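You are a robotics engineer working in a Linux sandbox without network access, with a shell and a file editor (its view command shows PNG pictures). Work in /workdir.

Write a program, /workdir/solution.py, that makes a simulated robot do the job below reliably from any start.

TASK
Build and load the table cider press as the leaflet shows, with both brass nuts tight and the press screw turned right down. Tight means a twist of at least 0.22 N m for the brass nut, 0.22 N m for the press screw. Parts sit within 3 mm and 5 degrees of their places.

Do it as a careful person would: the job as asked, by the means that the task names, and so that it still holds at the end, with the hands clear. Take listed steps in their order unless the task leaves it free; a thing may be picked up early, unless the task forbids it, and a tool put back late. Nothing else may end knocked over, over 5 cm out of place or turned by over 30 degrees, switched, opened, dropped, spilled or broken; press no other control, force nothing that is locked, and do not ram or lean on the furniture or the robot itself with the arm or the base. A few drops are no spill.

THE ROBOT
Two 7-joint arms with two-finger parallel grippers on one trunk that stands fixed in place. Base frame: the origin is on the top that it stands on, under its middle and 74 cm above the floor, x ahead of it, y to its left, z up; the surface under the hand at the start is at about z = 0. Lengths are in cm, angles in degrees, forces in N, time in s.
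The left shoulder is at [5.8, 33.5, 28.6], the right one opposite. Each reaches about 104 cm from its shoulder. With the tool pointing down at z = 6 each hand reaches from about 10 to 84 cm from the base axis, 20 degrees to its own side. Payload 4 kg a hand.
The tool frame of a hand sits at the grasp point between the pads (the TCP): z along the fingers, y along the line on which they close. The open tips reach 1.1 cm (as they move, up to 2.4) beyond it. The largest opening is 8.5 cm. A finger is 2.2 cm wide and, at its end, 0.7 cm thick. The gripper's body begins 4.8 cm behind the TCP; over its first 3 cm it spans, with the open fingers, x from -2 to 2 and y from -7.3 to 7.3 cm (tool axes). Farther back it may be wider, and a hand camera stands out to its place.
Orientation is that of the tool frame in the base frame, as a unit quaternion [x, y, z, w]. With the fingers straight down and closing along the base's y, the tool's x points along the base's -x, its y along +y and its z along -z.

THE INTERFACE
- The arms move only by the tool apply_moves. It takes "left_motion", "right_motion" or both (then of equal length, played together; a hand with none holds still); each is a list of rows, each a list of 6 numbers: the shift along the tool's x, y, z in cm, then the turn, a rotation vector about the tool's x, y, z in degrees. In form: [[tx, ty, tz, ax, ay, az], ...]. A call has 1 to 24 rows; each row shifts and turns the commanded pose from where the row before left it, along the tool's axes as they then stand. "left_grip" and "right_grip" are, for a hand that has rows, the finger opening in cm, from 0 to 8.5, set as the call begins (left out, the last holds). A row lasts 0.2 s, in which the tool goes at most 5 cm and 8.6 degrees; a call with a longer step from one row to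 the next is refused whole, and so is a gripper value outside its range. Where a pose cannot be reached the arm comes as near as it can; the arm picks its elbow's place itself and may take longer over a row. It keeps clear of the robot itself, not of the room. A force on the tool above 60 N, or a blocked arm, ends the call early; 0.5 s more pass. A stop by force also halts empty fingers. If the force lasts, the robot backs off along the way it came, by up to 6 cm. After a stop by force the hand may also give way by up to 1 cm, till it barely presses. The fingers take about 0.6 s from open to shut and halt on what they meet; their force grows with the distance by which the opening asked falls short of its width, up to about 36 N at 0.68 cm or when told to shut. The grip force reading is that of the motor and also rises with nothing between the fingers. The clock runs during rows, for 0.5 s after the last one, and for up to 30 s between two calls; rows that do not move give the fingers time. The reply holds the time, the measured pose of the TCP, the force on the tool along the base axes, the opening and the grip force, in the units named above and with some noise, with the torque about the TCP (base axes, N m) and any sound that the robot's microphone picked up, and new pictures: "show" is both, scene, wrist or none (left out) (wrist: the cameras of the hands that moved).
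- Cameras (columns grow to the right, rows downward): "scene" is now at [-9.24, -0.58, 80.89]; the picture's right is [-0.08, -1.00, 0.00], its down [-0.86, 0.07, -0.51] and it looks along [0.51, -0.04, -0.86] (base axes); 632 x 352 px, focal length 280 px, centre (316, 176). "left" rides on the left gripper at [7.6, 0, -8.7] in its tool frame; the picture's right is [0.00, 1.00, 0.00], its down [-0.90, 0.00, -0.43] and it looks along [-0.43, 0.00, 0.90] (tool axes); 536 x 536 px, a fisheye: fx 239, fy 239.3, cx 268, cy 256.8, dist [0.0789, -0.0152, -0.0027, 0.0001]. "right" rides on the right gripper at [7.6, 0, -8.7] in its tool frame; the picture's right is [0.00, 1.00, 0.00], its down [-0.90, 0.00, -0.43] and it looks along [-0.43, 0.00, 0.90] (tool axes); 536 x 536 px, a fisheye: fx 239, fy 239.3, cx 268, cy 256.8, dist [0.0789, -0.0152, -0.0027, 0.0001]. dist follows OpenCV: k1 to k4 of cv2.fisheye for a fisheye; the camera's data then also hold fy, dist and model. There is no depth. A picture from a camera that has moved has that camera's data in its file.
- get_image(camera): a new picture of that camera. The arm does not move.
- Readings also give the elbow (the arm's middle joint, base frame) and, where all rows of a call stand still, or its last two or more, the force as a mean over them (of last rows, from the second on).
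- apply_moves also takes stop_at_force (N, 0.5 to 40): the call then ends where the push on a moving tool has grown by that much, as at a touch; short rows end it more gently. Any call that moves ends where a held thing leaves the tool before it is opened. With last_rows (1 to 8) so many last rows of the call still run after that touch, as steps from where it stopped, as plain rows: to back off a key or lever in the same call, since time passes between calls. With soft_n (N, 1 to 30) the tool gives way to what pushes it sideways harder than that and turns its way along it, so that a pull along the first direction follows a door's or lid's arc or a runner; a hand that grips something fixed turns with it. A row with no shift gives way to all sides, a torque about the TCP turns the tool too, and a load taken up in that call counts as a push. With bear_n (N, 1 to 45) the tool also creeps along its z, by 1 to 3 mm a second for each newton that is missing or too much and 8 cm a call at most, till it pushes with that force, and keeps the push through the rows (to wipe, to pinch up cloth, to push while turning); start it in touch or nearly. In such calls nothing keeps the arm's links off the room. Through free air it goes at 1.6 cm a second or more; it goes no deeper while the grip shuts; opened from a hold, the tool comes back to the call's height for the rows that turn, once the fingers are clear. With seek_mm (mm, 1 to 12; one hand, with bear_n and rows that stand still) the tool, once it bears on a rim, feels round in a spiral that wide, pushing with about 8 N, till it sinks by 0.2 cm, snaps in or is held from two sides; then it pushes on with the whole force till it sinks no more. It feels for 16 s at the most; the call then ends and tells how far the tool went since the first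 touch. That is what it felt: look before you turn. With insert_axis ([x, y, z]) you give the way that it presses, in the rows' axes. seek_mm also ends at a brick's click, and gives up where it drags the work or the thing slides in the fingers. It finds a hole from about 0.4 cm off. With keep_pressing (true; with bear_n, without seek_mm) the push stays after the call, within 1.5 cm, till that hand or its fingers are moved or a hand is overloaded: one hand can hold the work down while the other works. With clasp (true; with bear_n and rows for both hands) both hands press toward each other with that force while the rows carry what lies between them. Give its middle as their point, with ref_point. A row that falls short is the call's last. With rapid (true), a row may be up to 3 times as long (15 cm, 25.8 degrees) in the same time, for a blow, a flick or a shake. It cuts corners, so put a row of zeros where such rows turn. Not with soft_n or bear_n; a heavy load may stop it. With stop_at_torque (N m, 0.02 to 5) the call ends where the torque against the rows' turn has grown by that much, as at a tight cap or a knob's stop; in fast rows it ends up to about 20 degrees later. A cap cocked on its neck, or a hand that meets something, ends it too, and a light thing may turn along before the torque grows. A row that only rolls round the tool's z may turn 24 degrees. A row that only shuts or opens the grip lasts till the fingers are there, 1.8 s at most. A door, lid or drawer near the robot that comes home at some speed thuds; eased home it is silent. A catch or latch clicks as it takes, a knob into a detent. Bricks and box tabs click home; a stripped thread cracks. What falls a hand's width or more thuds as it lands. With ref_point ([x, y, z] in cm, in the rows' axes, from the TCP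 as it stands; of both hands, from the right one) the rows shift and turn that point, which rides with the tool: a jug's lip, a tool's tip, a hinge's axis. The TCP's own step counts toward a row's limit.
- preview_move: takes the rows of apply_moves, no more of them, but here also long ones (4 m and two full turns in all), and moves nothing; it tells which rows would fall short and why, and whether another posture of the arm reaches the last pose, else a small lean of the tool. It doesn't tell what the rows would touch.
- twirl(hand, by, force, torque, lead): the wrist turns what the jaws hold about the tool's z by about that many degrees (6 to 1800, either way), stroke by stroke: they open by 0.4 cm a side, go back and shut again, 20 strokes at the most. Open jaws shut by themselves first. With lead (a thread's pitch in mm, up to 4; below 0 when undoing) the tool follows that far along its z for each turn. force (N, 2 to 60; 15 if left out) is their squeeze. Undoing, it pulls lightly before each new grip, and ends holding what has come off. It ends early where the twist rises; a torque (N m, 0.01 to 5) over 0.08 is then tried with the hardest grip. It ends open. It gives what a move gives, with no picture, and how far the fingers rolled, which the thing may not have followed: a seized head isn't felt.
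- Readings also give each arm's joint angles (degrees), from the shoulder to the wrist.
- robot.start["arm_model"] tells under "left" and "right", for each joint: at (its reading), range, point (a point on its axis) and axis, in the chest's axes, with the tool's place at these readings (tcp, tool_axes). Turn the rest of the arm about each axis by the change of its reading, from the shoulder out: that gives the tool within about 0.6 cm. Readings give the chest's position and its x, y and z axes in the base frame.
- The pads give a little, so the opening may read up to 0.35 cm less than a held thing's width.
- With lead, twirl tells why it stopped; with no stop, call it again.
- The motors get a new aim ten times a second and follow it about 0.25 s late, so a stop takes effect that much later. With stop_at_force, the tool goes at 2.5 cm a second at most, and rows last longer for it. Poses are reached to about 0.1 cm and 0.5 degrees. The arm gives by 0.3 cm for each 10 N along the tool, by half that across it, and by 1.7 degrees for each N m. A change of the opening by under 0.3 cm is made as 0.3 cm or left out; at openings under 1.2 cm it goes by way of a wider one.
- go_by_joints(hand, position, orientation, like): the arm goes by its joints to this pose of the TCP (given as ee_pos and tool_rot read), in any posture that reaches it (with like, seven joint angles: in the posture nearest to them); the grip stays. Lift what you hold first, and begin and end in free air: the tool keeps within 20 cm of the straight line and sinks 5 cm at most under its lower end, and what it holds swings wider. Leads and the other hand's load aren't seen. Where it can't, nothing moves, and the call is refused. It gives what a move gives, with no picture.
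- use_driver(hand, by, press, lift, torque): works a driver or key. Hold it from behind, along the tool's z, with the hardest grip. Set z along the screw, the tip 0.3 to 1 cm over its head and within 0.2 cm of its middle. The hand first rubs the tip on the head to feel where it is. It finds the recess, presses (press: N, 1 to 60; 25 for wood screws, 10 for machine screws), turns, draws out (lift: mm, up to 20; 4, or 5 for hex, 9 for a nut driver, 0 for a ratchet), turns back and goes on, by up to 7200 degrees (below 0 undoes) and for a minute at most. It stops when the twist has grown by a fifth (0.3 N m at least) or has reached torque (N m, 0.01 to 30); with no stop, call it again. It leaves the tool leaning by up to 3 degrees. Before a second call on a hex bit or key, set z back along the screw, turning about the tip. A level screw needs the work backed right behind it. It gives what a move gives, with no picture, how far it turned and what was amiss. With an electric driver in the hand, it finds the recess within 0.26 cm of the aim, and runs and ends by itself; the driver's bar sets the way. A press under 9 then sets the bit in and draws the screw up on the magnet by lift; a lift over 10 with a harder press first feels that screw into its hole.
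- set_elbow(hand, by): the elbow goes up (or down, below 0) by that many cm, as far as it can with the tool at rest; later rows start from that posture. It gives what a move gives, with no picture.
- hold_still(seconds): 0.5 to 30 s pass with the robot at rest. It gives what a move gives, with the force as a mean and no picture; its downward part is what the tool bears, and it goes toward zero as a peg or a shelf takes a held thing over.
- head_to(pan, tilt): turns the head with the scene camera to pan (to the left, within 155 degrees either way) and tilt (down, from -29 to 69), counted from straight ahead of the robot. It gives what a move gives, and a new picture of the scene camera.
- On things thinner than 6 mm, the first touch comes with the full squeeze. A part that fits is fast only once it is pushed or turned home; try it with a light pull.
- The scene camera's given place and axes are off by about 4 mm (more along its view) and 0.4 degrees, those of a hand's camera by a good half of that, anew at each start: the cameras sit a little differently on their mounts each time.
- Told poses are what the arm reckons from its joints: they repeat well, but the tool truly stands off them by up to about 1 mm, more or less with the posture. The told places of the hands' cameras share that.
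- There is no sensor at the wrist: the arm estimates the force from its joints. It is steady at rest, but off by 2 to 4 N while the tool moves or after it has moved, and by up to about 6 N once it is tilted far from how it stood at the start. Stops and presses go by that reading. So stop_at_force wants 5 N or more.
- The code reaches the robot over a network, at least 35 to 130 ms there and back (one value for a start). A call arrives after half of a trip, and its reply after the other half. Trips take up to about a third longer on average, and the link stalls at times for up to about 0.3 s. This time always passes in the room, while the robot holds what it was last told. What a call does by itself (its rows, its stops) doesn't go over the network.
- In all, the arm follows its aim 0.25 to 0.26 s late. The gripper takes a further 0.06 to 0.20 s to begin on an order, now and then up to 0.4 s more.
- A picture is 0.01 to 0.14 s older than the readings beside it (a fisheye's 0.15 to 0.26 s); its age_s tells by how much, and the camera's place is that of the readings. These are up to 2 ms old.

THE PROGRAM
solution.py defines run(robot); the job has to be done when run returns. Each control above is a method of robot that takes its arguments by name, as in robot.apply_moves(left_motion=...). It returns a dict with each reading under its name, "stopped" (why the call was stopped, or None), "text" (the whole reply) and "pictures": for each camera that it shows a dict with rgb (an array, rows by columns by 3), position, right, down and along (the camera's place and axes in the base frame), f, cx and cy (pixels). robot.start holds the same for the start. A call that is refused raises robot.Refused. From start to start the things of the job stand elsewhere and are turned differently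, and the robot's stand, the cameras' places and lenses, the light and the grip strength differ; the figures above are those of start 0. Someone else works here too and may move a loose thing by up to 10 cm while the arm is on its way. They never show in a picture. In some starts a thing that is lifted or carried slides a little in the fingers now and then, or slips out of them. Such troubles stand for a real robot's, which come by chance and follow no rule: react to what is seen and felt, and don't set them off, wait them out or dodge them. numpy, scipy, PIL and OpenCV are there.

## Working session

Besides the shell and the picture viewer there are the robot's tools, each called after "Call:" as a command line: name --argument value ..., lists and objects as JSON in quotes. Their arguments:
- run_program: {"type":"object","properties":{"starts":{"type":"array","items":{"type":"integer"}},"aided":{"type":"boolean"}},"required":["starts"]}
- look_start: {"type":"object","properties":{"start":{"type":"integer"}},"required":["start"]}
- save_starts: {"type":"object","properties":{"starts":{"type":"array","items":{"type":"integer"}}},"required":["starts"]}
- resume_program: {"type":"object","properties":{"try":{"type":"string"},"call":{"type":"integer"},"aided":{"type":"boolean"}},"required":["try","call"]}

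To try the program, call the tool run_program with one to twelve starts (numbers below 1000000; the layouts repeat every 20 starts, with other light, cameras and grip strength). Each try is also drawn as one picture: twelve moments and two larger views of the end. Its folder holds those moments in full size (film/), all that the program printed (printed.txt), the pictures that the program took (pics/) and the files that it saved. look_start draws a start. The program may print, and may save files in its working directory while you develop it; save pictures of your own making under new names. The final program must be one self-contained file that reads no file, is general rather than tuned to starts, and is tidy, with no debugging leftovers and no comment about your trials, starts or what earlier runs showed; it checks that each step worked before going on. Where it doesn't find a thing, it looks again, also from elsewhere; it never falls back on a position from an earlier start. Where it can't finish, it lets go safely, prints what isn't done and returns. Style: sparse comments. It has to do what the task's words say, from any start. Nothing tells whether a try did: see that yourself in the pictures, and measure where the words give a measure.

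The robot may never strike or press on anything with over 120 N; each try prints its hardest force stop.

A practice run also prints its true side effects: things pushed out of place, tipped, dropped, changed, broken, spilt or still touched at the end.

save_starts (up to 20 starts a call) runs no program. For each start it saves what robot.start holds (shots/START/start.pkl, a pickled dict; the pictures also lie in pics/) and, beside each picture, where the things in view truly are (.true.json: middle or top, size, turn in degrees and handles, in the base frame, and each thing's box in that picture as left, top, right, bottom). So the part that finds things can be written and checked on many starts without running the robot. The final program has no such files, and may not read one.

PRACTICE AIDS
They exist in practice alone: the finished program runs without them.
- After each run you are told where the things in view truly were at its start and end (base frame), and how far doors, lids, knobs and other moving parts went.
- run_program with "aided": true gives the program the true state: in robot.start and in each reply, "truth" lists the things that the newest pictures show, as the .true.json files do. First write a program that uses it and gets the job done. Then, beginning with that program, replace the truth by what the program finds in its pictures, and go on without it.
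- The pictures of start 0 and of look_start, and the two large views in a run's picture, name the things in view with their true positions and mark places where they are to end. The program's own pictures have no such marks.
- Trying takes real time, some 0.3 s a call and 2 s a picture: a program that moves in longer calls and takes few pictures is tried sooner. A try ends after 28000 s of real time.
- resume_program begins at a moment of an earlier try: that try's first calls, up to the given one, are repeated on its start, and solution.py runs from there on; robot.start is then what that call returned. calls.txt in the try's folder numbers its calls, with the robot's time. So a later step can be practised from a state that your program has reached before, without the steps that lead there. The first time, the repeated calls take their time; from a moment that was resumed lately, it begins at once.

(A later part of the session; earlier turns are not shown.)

View /workdir/v/sc0.png

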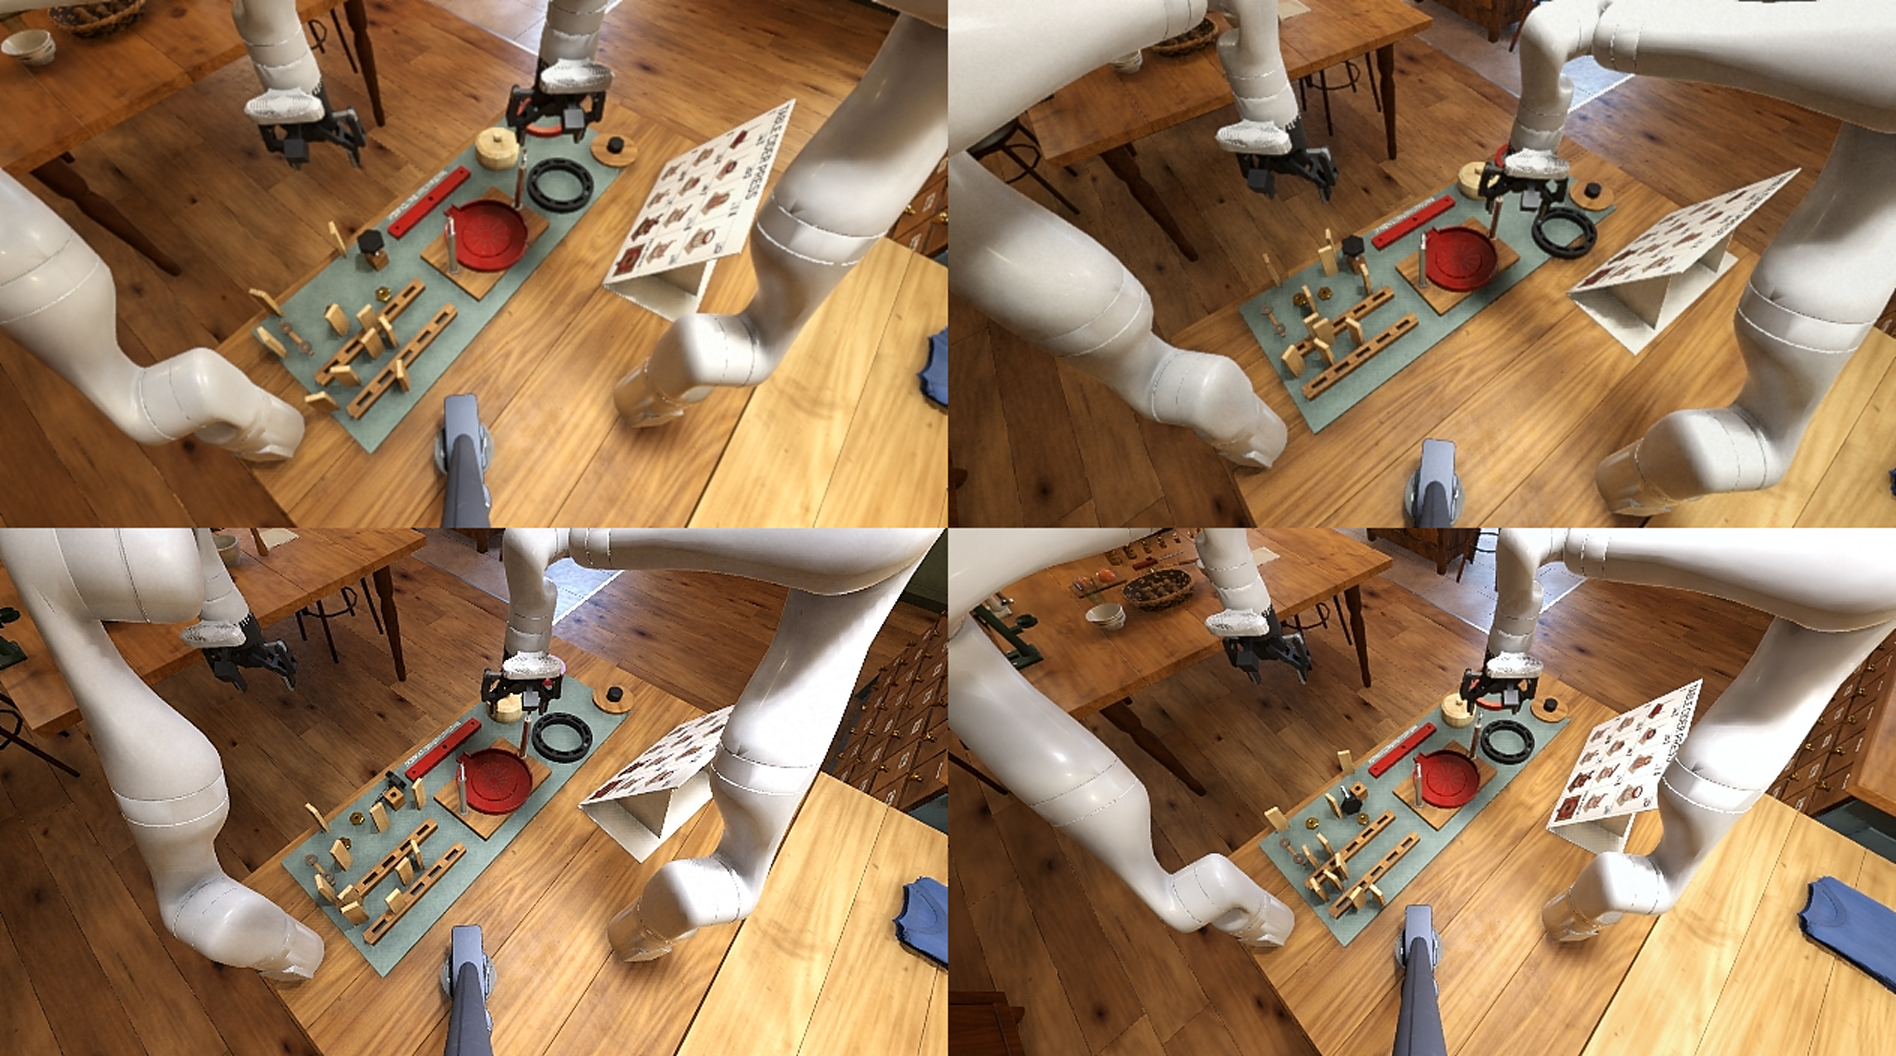

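```bash
cd /workdir; cat > mont.py <<'E'
import pickle,numpy as np,cv2
def L(i): return pickle.load(open(f'shots/{i}/start.pkl','rb'))
def top(p,z=1.2,s=8):
    # table-aligned top view: u along (1,-1)/sqrt2 ... 
    u=np.arange(-35,100,1/s); v=np.arange(70,-5,-1/s)
    U,V=np.meshgrid(u,v)
    X=(U+V)/2**.5; Y=(V-U)/2**.5
    P=np.stack([X,Y,np.full_like(X,z)],-1)-p['position']
    a=P@p['along']; x=P@p['right']/a*p['f']+p['cx']; y=P@p['down']/a*p['f']+p['cy']
    return cv2.remap(p['rgb'],x.astype('f4'),y.astype('f4'),cv2.INTER_CUBIC)
for k in range(0,20,4):
    ims=[cv2.resize(L(i)['pictures']['scene']['rgb'][40:320,150:500],None,fx=2.6,fy=2.6,interpolation=cv2.INTER_CUBIC) for i in range(k,k+4)]
    im=np.vstack([np.hstack(ims[:2]),np.hstack(ims[2:])])
    cv2.imwrite(f'v/sc{k}.png',im[...,::-1])
E
python3 mont.py
```

```text
(no output)
```

View /workdir/v/sc4.png

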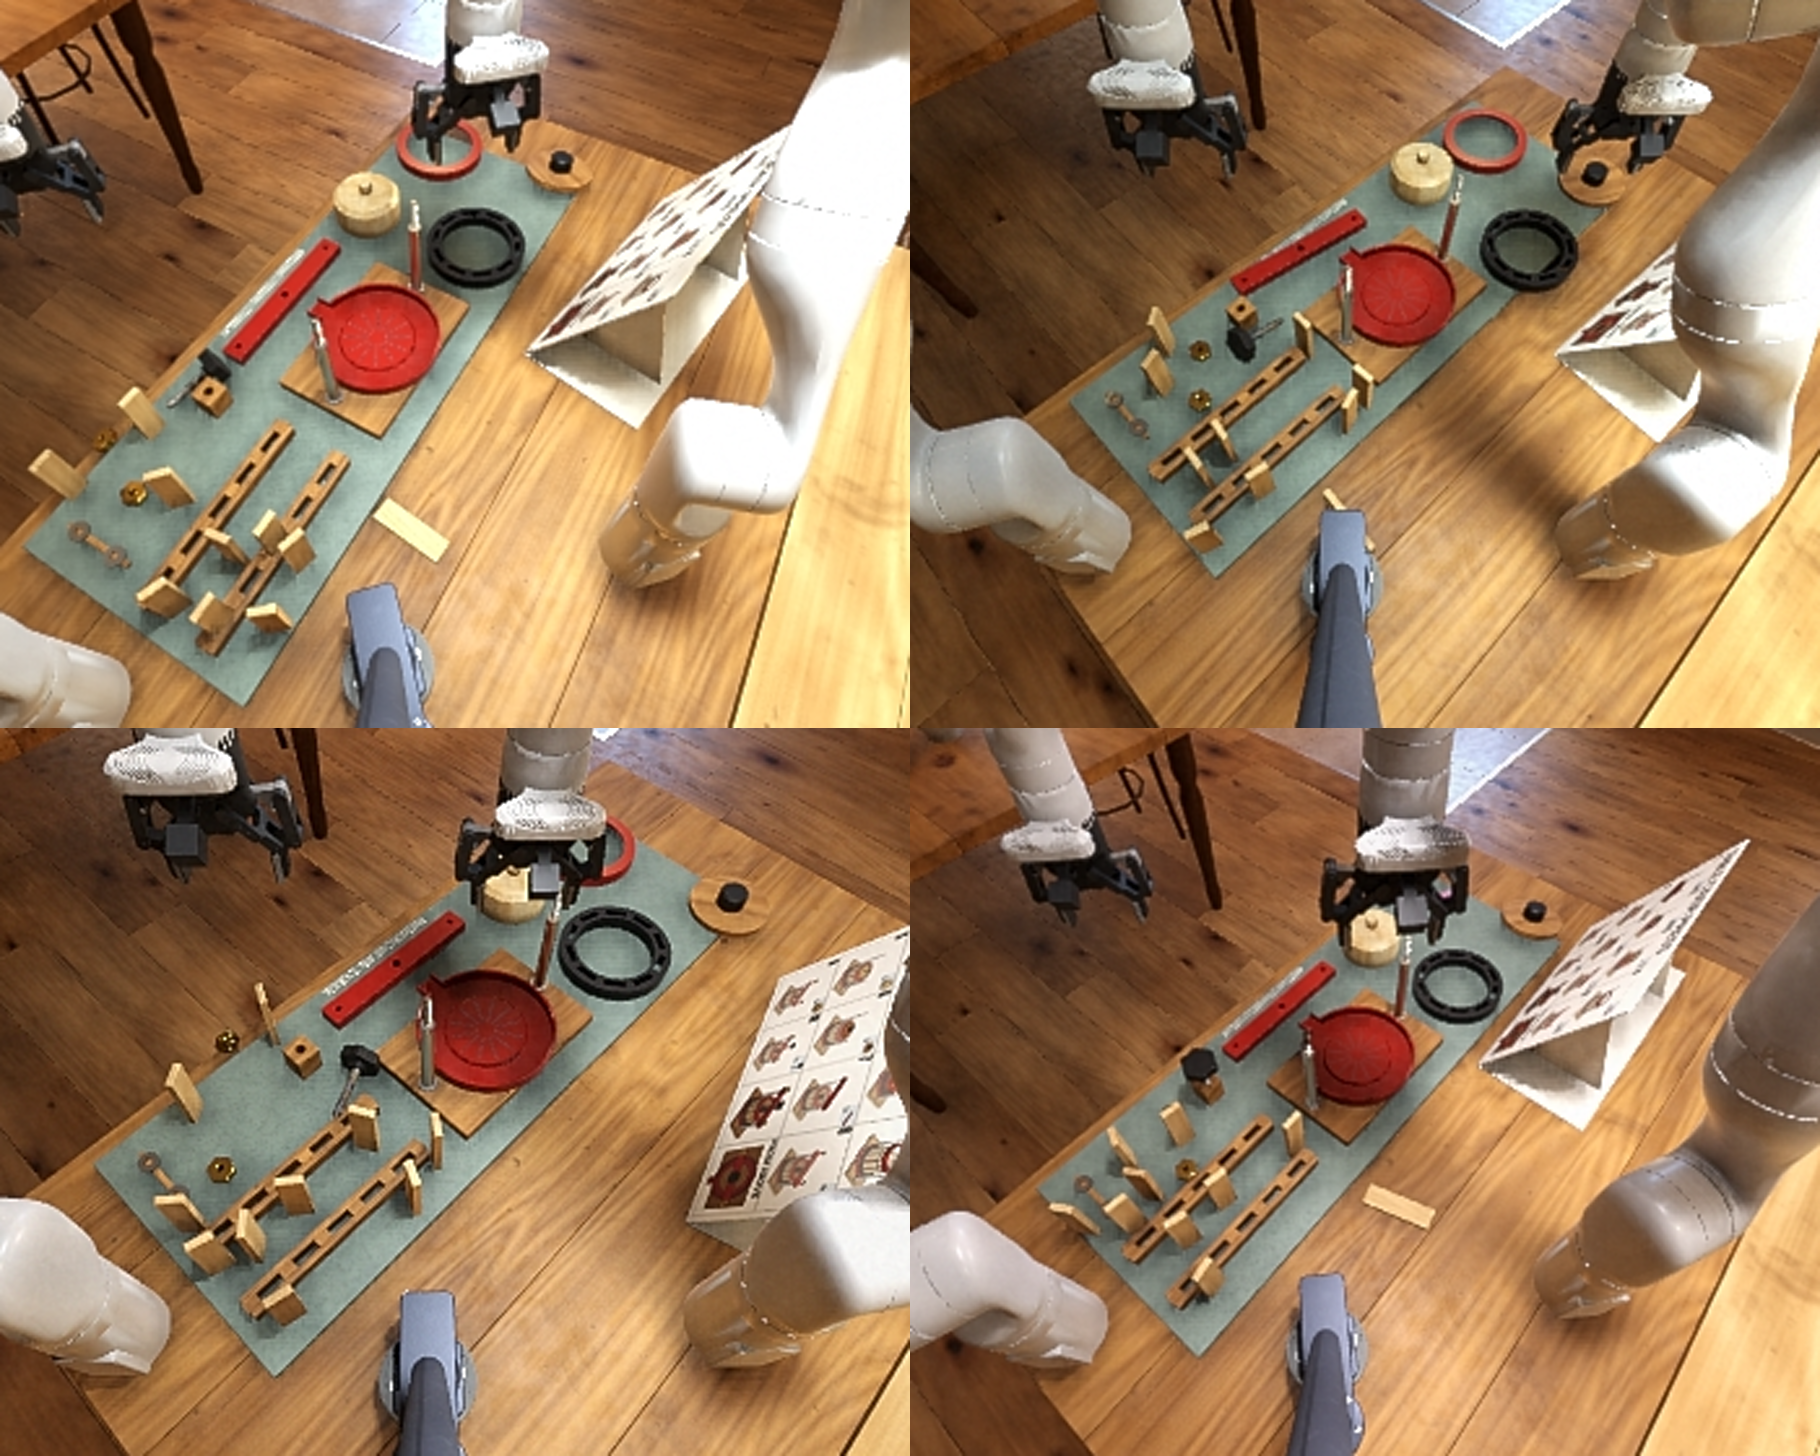

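View /workdir/v/sc8.png

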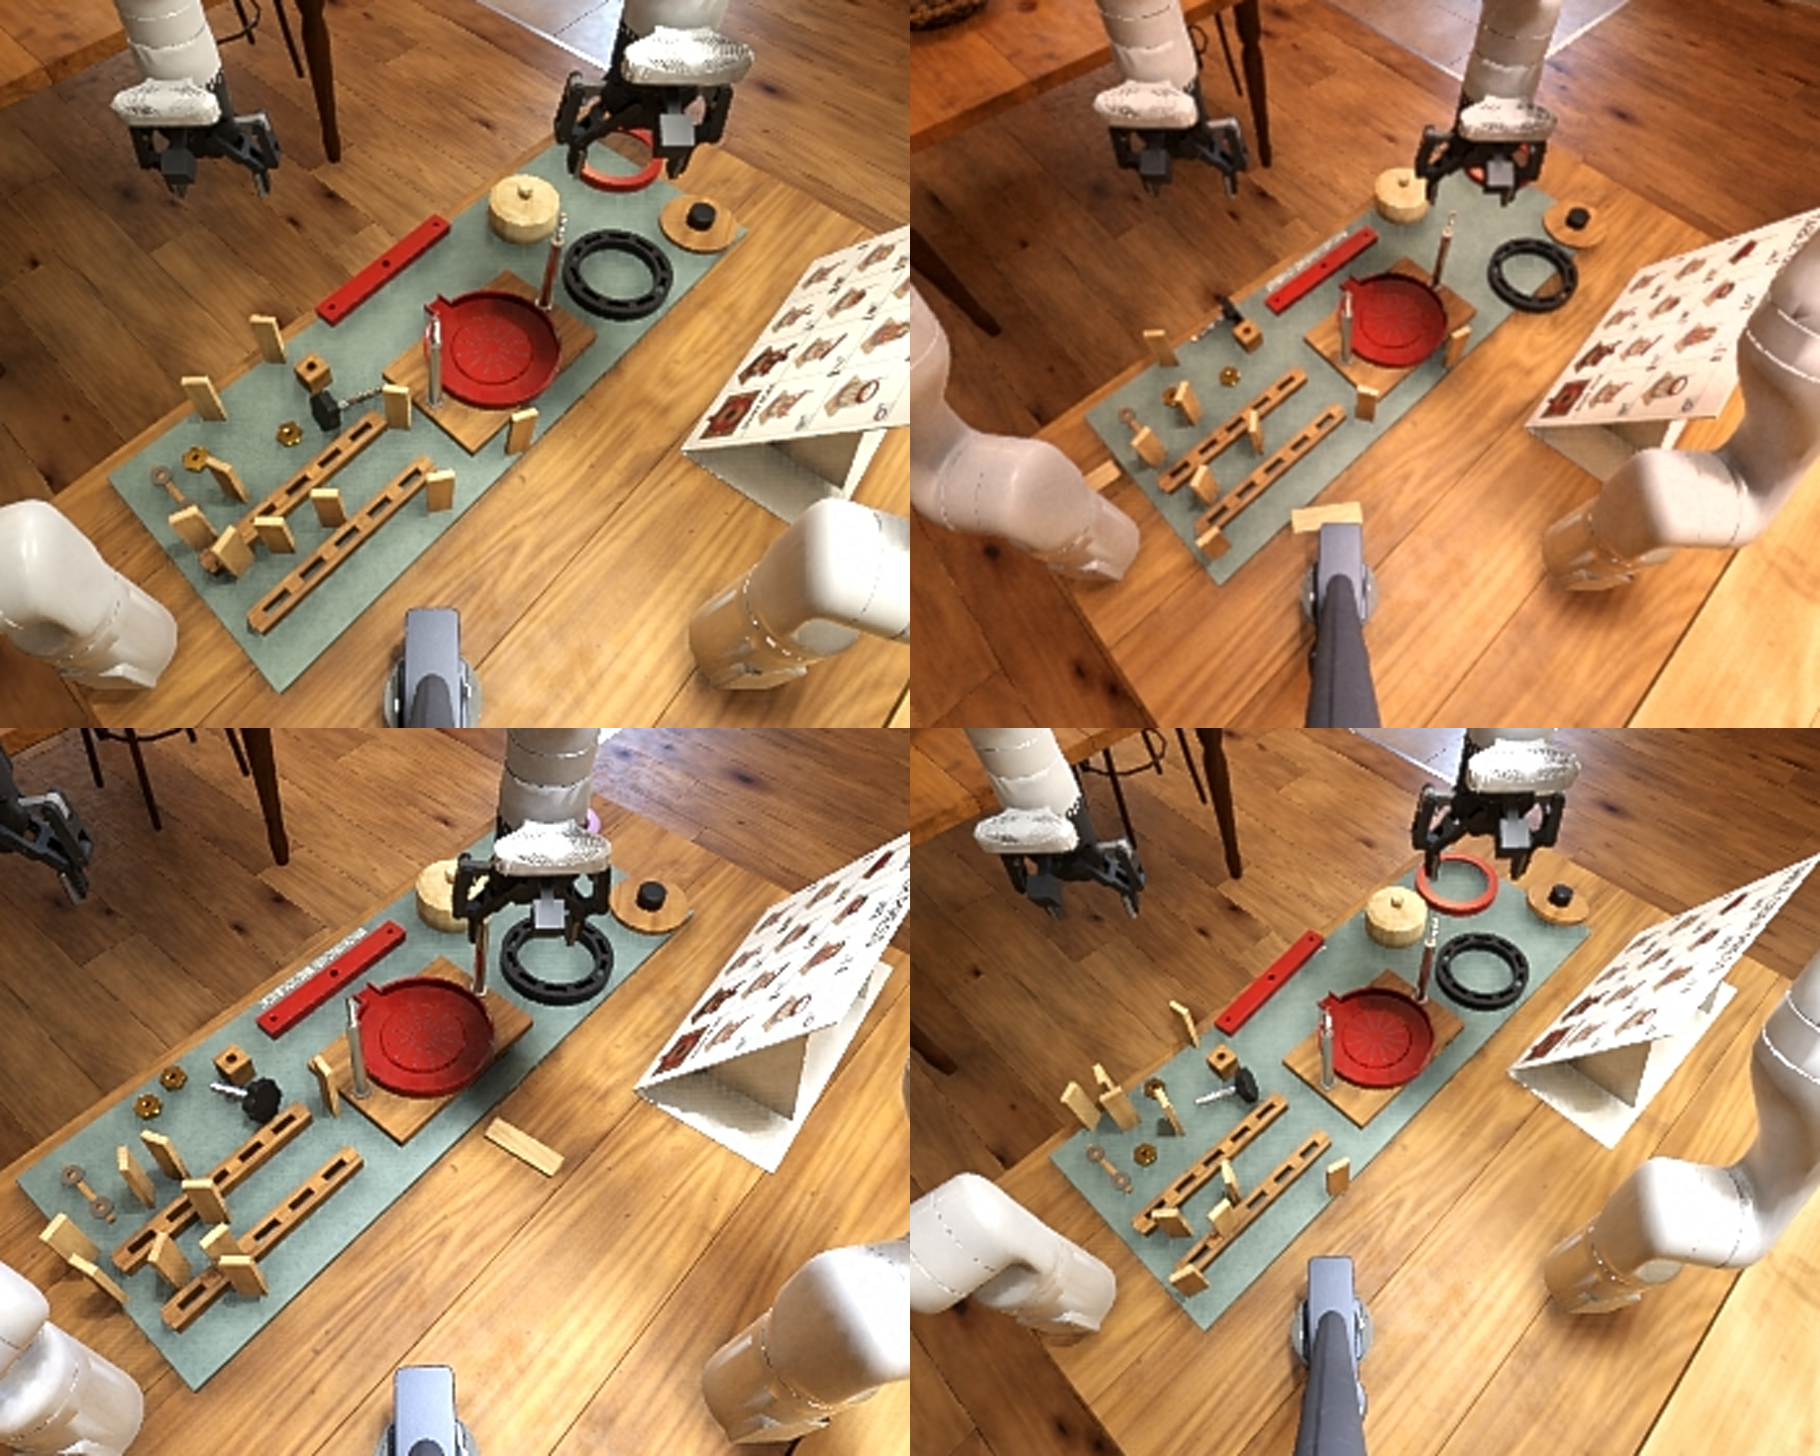

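View /workdir/v/sc12.png

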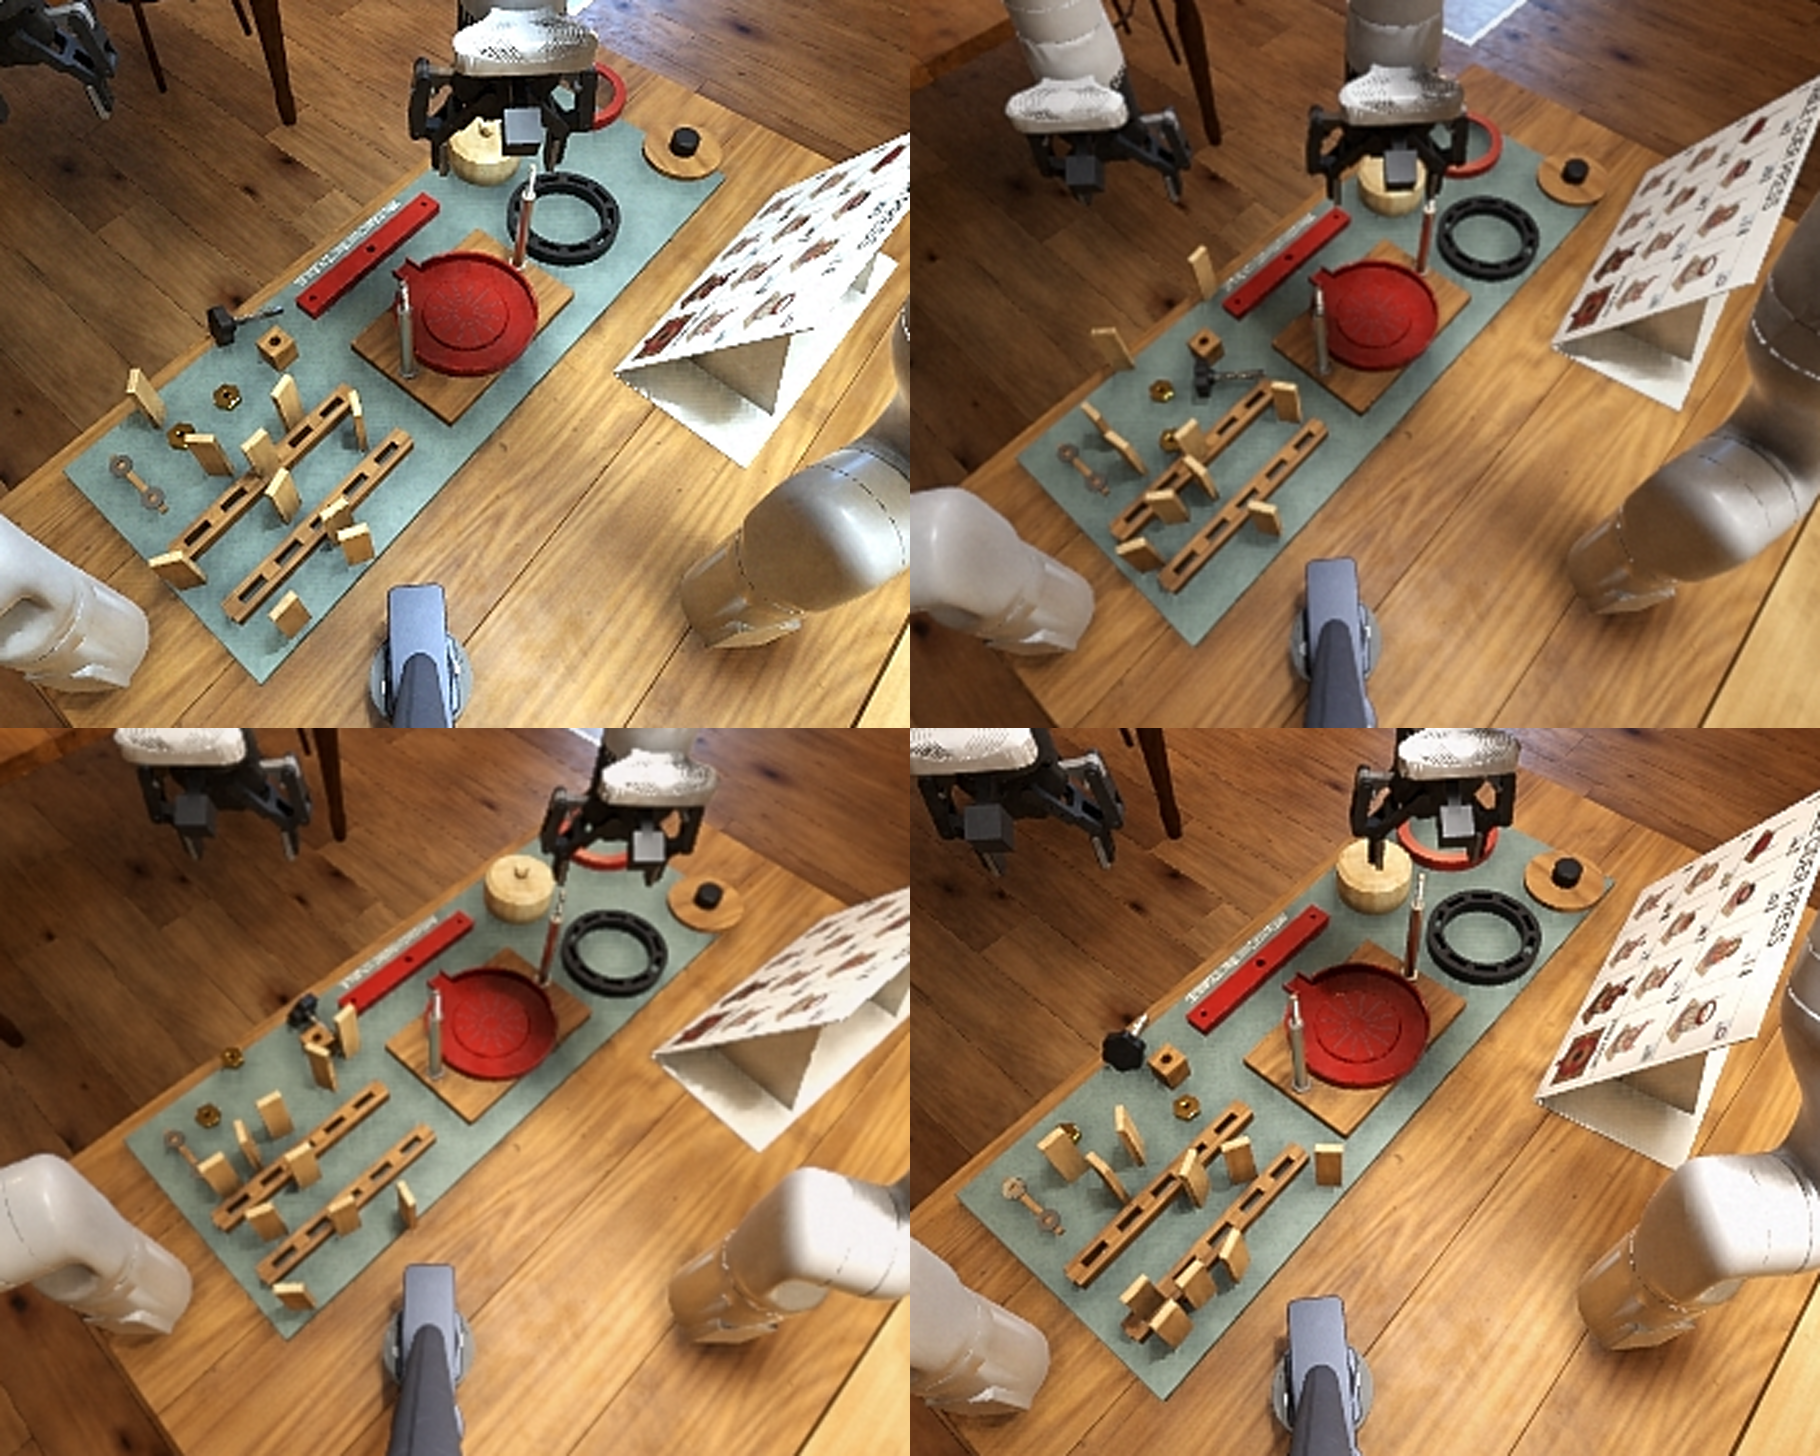

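View /workdir/v/sc16.png

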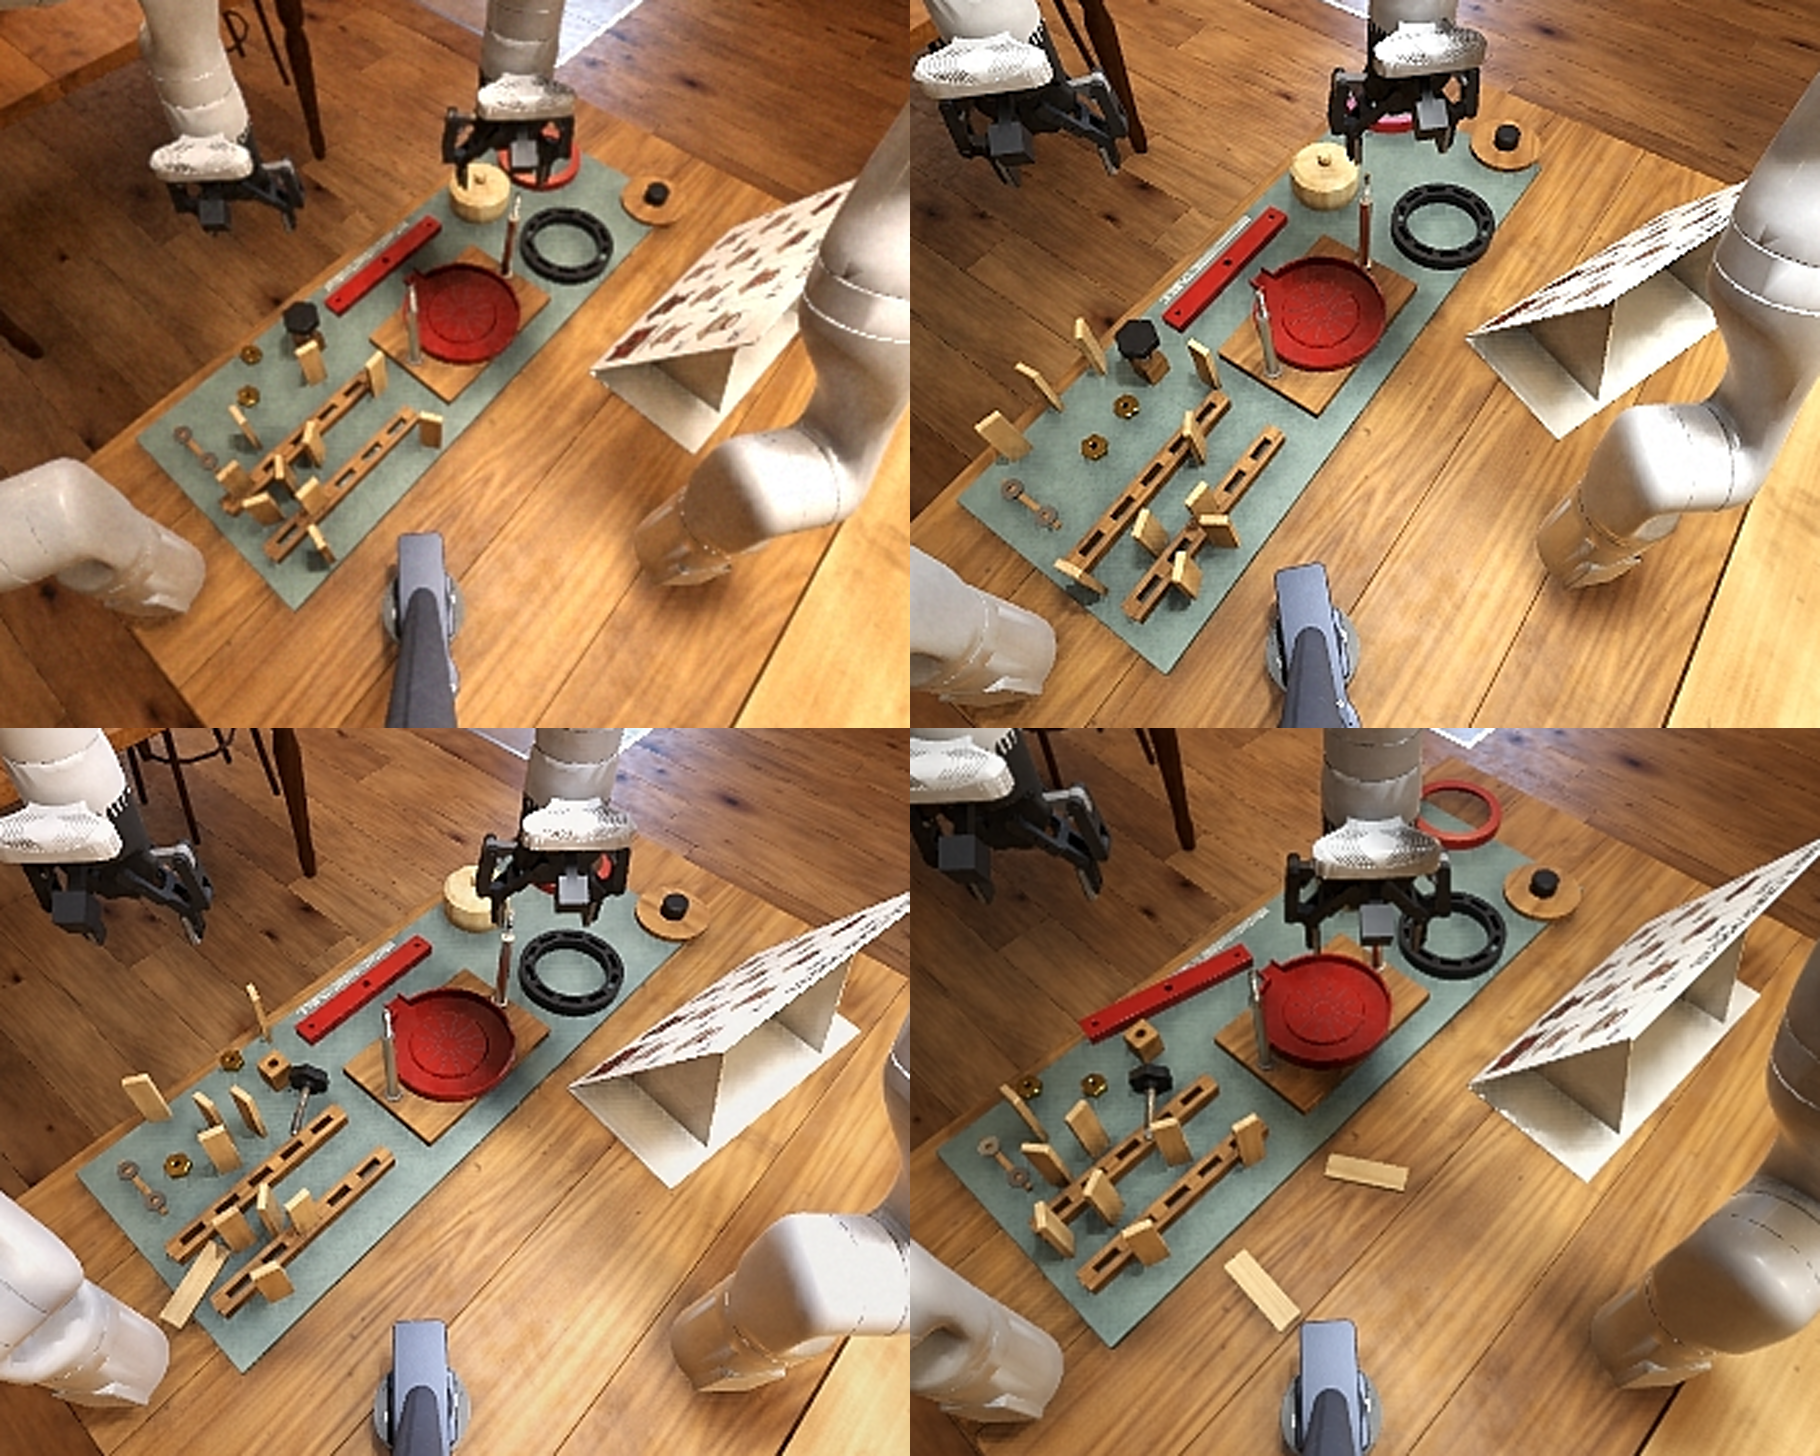

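```bash
cd /workdir; cat > lib0.py <<'E'
import numpy as np, cv2, pickle
from scipy.spatial.transform import Rotation as Rot
A=lambda *a: np.array(a,float)
def unit(v): v=np.asarray(v,float); return v/np.linalg.norm(v)
def rv(v): return Rot.from_rotvec(np.radians(v)).as_matrix()
def down(yaw):
    # tool x (camera side) points along yaw
    c,s=np.cos(np.radians(yaw)),np.sin(np.radians(yaw))
    return np.array([[c,s,0],[s,-c,0],[0,0,-1.]])
CAM=A(7.6,0,-8.7); CR=np.array([[0,1,0],[-.9026,0,-.4305],[-.4305,0,.9026]]).T
class B:
    def __init__(s,robot):
        s.r=robot; s.last=robot.start; s.n=0
    def pose(s,h): return np.array(s.last[h+'_ee_pos']),Rot.from_quat(s.last[h+'_tool_rot']).as_matrix()
    def call(s,name,**k):
        r=getattr(s.r,name)(**k)
        if 'left_ee_pos' in r: s.last=r
        return r
    def rows(s,h,p,R,step=4,ang=8):
        p0,R0=s.pose(h); w=Rot.from_matrix(R0.T@R).as_rotvec()
        n=max(1,int(np.ceil(max(np.linalg.norm(p-p0)/step,np.degrees(np.linalg.norm(w))/ang))))
        out=[];Rc=R0
        for i in range(n):
            out.append(list(Rc.T@(p-p0)/n)+list(np.degrees(w)/n)); Rc=Rc@Rot.from_rotvec(w/n).as_matrix()
        return out
    def go(s,h,p,R=None,grip=None,step=4,ang=8,**k):
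        p=np.array(p,float)
        if R is None: R=s.pose(h)[1]
        rows=s.rows(h,p,R,step,ang)
        for i in range(0,len(rows),24):
            kw={h+'_motion':rows[i:i+24]}
            if grip is not None: kw[h+'_grip']=grip
            r=s.call('apply_moves',**kw,**k)
            if r['stopped']: print('STOP',r['stopped']);break
        q,Q=s.pose(h)
        print(h,'go',p.round(2),'err',(q-p).round(2),round(np.degrees(Rot.from_matrix(Q.T@R).magnitude()),1),r[h+'_joint angles'],r[h+'_ft_force'],r[h+'_opening'],r['time'])
        return r
    def jump(s,h,p,R,**k):
        try:
            r=s.call('go_by_joints',hand=h,position=[float(x) for x in p],orientation=list(Rot.from_matrix(R).as_quat()),**k)
            print(h,'jump',np.round(p,1),r[h+'_ee_pos'],r[h+'_joint angles'],r['time'],r['stopped'])
            return True
        except s.r.Refused as e:
            print('refused',e); return False
    def look(s,h,name=None):
        r=s.call('get_image',camera=h); p=r['pictures'][h]
        if name: pickle.dump((p,s.last['text'],s.pose(h) if h!='scene' else None),open(name+'.pkl','wb'))
        return p
def campose(c,t,up):
    z=unit(np.array(t)-c); x=unit(np.cross(z,up)); y=np.cross(z,x)
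    R=np.stack([x,y,z],1)@CR.T
    R=Rot.from_matrix(R).as_matrix()
    return np.array(c)-R@CAM,R
E
cat > x1.py <<'E'
def run(robot):
    b=B(robot)
    r=robot.get_image(camera='right'); print(r.keys()); print(r['text'])
    b.go('right',[45,-25,36])
    print(b.last['text'])
    for i,(c,t) in enumerate([(A(50,-36,38),A(42,-47,12)),(A(46,-40,32),A(39,-48,14))]):
        p,R=campose(c,t,A(1,1,0))
        b.go('right',p,R)
        b.look('right',f'leaf{i}')
    b.go('right',[45,-25,36],down(180))
    b.go('right',[50,-10,30],down(180)); b.look('right','a0')
    b.go('right',[60,-27,16],down(180)); b.look('right','a1')
    b.go('right',[70,-42,16],down(180)); b.look('right','a2')
    b.go('right',[82,-27,16],down(180)); b.look('right','a3')
    b.go('right',[70,-13,20],down(180)); b.look('right','a4')
    b.go('right',[45,-35,36],down(180))
    b.go('left',[44,18,22],down(180)); b.look('left','b0')
    b.go('left',[28,30,20],down(180)); b.look('left','b1')
    b.go('left',[22,17,22],down(180)); b.look('left','b2')
    b.go('left',[56,6,28],down(180)); b.look('left','b3')
    b.look('scene','s')
E
cat lib0.py x1.py > solution.py
python3 - <<'E'
import pickle,numpy as np
d=pickle.load(open('/workdir/shots/0/start.pkl','rb'))['pictures']['scene']
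def ray(u,v): return d['along']+(u-d['cx'])/d['f']*d['right']+(v-d['cy'])/d['f']*d['down']
def hit(u,v,z): r=ray(u,v); return d['position']+r*(z-d['position'][2])/r[2]
print(hit(403,190,0),hit(465,213,0),[hit(529,66,z) for z in (15,20,25)],[hit(498,168,z) for z in (15,20,25)])
E
```

```text
[ 3.06856361e+01 -3.24454277e+01 -1.42108547e-14] [ 21.10940519 -49.74289419   0.        ] [array([ 68.52945779, -83.36120321,  15.        ]), array([ 62.62799643, -77.07943031,  20.        ]), array([ 56.72653507, -70.79765742,  25.        ])] [array([ 27.84745641, -54.56086935,  15.        ]), array([ 25.03311004, -50.46458241,  20.        ]), array([ 22.21876368, -46.36829546,  25.        ])]
```

```bash
cd /workdir; sed -i 's/\[(A(50,-36,38),A(42,-47,12)),(A(46,-40,32),A(39,-48,14))\]/[(A(55,-42,34),A(41,-55,11)),(A(46,-38,30),A(35,-47,10)),(A(58,-52,30),A(47,-61,10))]/' x1.py; cat lib0.py x1.py > solution.py
```

```text
(no output)
```

Call:
run_program --starts '[0]' --aided true

```text
start 0: the program ran to its end; ended at 36 s after 29 calls; force stops 0; side effects: none; picture: runs/003_start0/film.png
truly, at the start (base frame, cm): slotted foot ring middle [57.3, -27.6, 2.3], turned 135.0 degrees; press stave middle [20.4, 33.6, 6.2], turned -55.0 degrees; press stave middle [8.8, 23.4, 6.2], turned 12.0 degrees; press stave middle [23.3, 16.3, 6.2], turned -135.0 degrees; press stave middle [13.1, 19.7, 6.2], turned 0.0 degrees; press stave middle [18.7, 15.3, 6.2], turned -129.0 degrees; press stave middle [42.3, 23.6, 6.2], turned -75.0 degrees; press stave middle [28.7, 35.9, 6.2], turned 158.0 degrees; press stave middle [23.9, 22.1, 6.2], turned -118.0 degrees; press stave middle [20.7, 12.4, 6.2], turned 124.0 degrees; press stave middle [12.4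, 9.8, 6.2], turned -86.0 degrees; top hoop middle [82.3, -27.8, 2.2], turned -129.0 degrees; apple pulp bag middle [68.5, -13.3, 5.2], turned 135.0 degrees; pressing plate middle [68.0, -43.7, 3.2], turned 86.0 degrees; cross beam middle [54.8, 3.9, 2.2], turned 135.0 degrees; washer middle [25.1, 33.6, 2.2], turned 135.0 degrees
truly, at the end (base frame, cm): slotted foot ring middle [57.3, -27.6, 2.3], turned 135.0 degrees; press stave middle [20.4, 33.6, 6.2], turned -55.0 degrees; press stave middle [8.8, 23.4, 6.2], turned 12.0 degrees; press stave middle [23.3, 16.3, 6.2], turned -135.0 degrees; press stave middle [13.1, 19.7, 6.2], turned 0.0 degrees; press stave middle [18.7, 15.3, 6.2], turned -129.0 degrees; press stave middle [42.3, 23.6, 6.2], turned -75.0 degrees; press stave middle [28.7, 35.9, 6.2], turned 158.0 degrees; press stave middle [23.9, 22.1, 6.2], turned -118.0 degrees; press stave middle [20.7, 12.4, 6.2], turned 124.0 degrees; press stave middle [12.4, 9.8, 6.2], turned -86.0 degrees; top hoop middle [82.3, -27.8, 2.2], turned -129.0 degrees; apple pulp bag middle [68.5, -13.3, 5.2], turned 135.0 degrees; pressing plate middle [68.0, -43.7, 3.2], turned 86.0 degrees; cross beam middle [54.8, 3.9, 2.2], turned 135.0 degrees; washer middle [25.1, 33.6, 2.2], turned 135.0 degrees
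tool_rot: [-0.001, 1.0, -0.001, 0.001]
left_ft_force: [-0.1, -0.1, 0.0]
left_ft_torque: [0.01, -0.01, 0.0]
left_opening: 8.51
left_finger_force: 0.1
left_joint angles: [-21.7, 19.6, -57.7, 93.8, 17.0, 75.9, 141.2]
left_elbow: [18.28, 38.82, 68.4]
right_ee_pos: [44.95, -25.01, 36.03]
right_tool_rot: [0.0, 1.0, 0.002, 0.0]
right_ft_force: [0.7, 1.5, -0.3]
right_ft_torque: [-0.26, 0.12, -0.18]
right_opening: 8.51
right_finger_force: 0.1
right_joint angles: [-17.3, 15.0, -38.2, 82.6, 9.1, 85.4, 159.4]
right_elbow: [15.79, -36.82, 69.3]
right joints allow a turn about the tool's z of: [350.0, -60.0]
chest position: [0.0, 0.0, 28.59]
chest axes: [[1.0, 0.0, 0.0], [0.0, 1.0, 0.0], [0.0, 0.0, 1.0]]
head pan, tilt: [-4.9, 59.4]
right go [ 48.14 -48.57  27.43] err [ 0.   -0.05  0.09] 0.1 [-15.5, 27.2, -4.2, 78.6, 12.9, 83.8, 54.3] [1.3, -0.3, 1.4] 8.51 5.2
right go [ 39.3  -43.97  22.72] err [-0.    0.03 -0.02] 0.4 [-17.6, 17.1, -6.2, 102.9, 8.5, 68.9, 53.5] [2.5, -1.3, -0.5] 8.51 6.6
right go [ 51.3  -57.97  22.72] err [-0.01 -0.01 -0.07] 0.2 [-25.8, 37.1, -2.7, 69.8, 9.4, 80.6, 66.6] [-2.0, -2.5, -0.5] 8.51 9.2
right go [ 45. -25.  36.] err [ 0.06 -0.16  0.2 ] 0.3 [-19.4, 15.5, -41.0, 82.3, 9.9, 85.8, 158.8] [1.2, -2.3, 1.4] 8.51 13.9
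right go [ 50. -10.  30.] err [ 0.01  0.03 -0.11] 0.3 [5.2, 31.5, -39.4, 72.5, 19.4, 82.7, 137.1] [0.6, -3.3, 1.2] 8.51 15.7
right go [ 60. -27.  16.] err [0.01 0.01 0.18] 0.3 [-12.6, 44.0, -35.4, 77.1, 25.8, 67.2, 154.7] [-1.8, -2.1, -1.1] 8.51 18.4
right go [ 70. -42.  16.] err [-0.02  0.1   0.02] 0.3 [-19.3, 57.4, -33.6, 47.7, 28.3, 81.0, 175.0] [-1.3, 2.1, -0.4] 8.51 20.0
right go [ 82. -27.  16.] err [-5.05 -6.34  0.05] 0.3 [-3.1, 73.8, -52.8, 9.1, 51.2, 100.3, 175.9] [1.1, -1.9, 0.3] 8.51 22.1
right go [ 70. -13.  20.] err [ 0.18 -0.05 -0.08] 0.3 [6.3, 64.6, -55.1, 30.8, 48.3, 95.9, 148.8] [2.4, 0.2, 0.6] 8.51 24.6
right go [ 45. -35.  36.] err [-0.27  0.11 -0.02] 0.4 [-53.6, 28.4, -81.7, 84.0, 28.3, 91.1, 153.5] [1.0, 0.2, 0.5] 8.51 27.2
left go [44. 18. 22.] err [ 0.01 -0.04 -0.05] 0.2 [-14.9, 28.0, -52.9, 99.4, 24.3, 65.0, 134.5] [-0.5, 0.5, 1.5] 8.51 28.4
left go [28. 30. 20.] err [0.02 0.1  0.01] 0.3 [-75.9, 22.5, -101.7, 130.4, 26.3, 57.1, 138.2] [-1.4, -0.1, -0.2] 8.51 31.0
left go [22. 17. 22.] err [-0.1   0.04 -0.1 ] 0.8 [-65.2, 7.3, -113.7, 127.3, 8.8, 56.3, 126.8] [-0.7, -0.3, 1.4] 8.51 32.5
left go [56.  6. 28.] err [ 0.02  0.12 -0.11] 0.6 [-134.7, -43.1, -133.7, 56.8, -29.7, 90.8, 171.9] [-1.7, 0.7, 0.9] 8.51 35.5
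```

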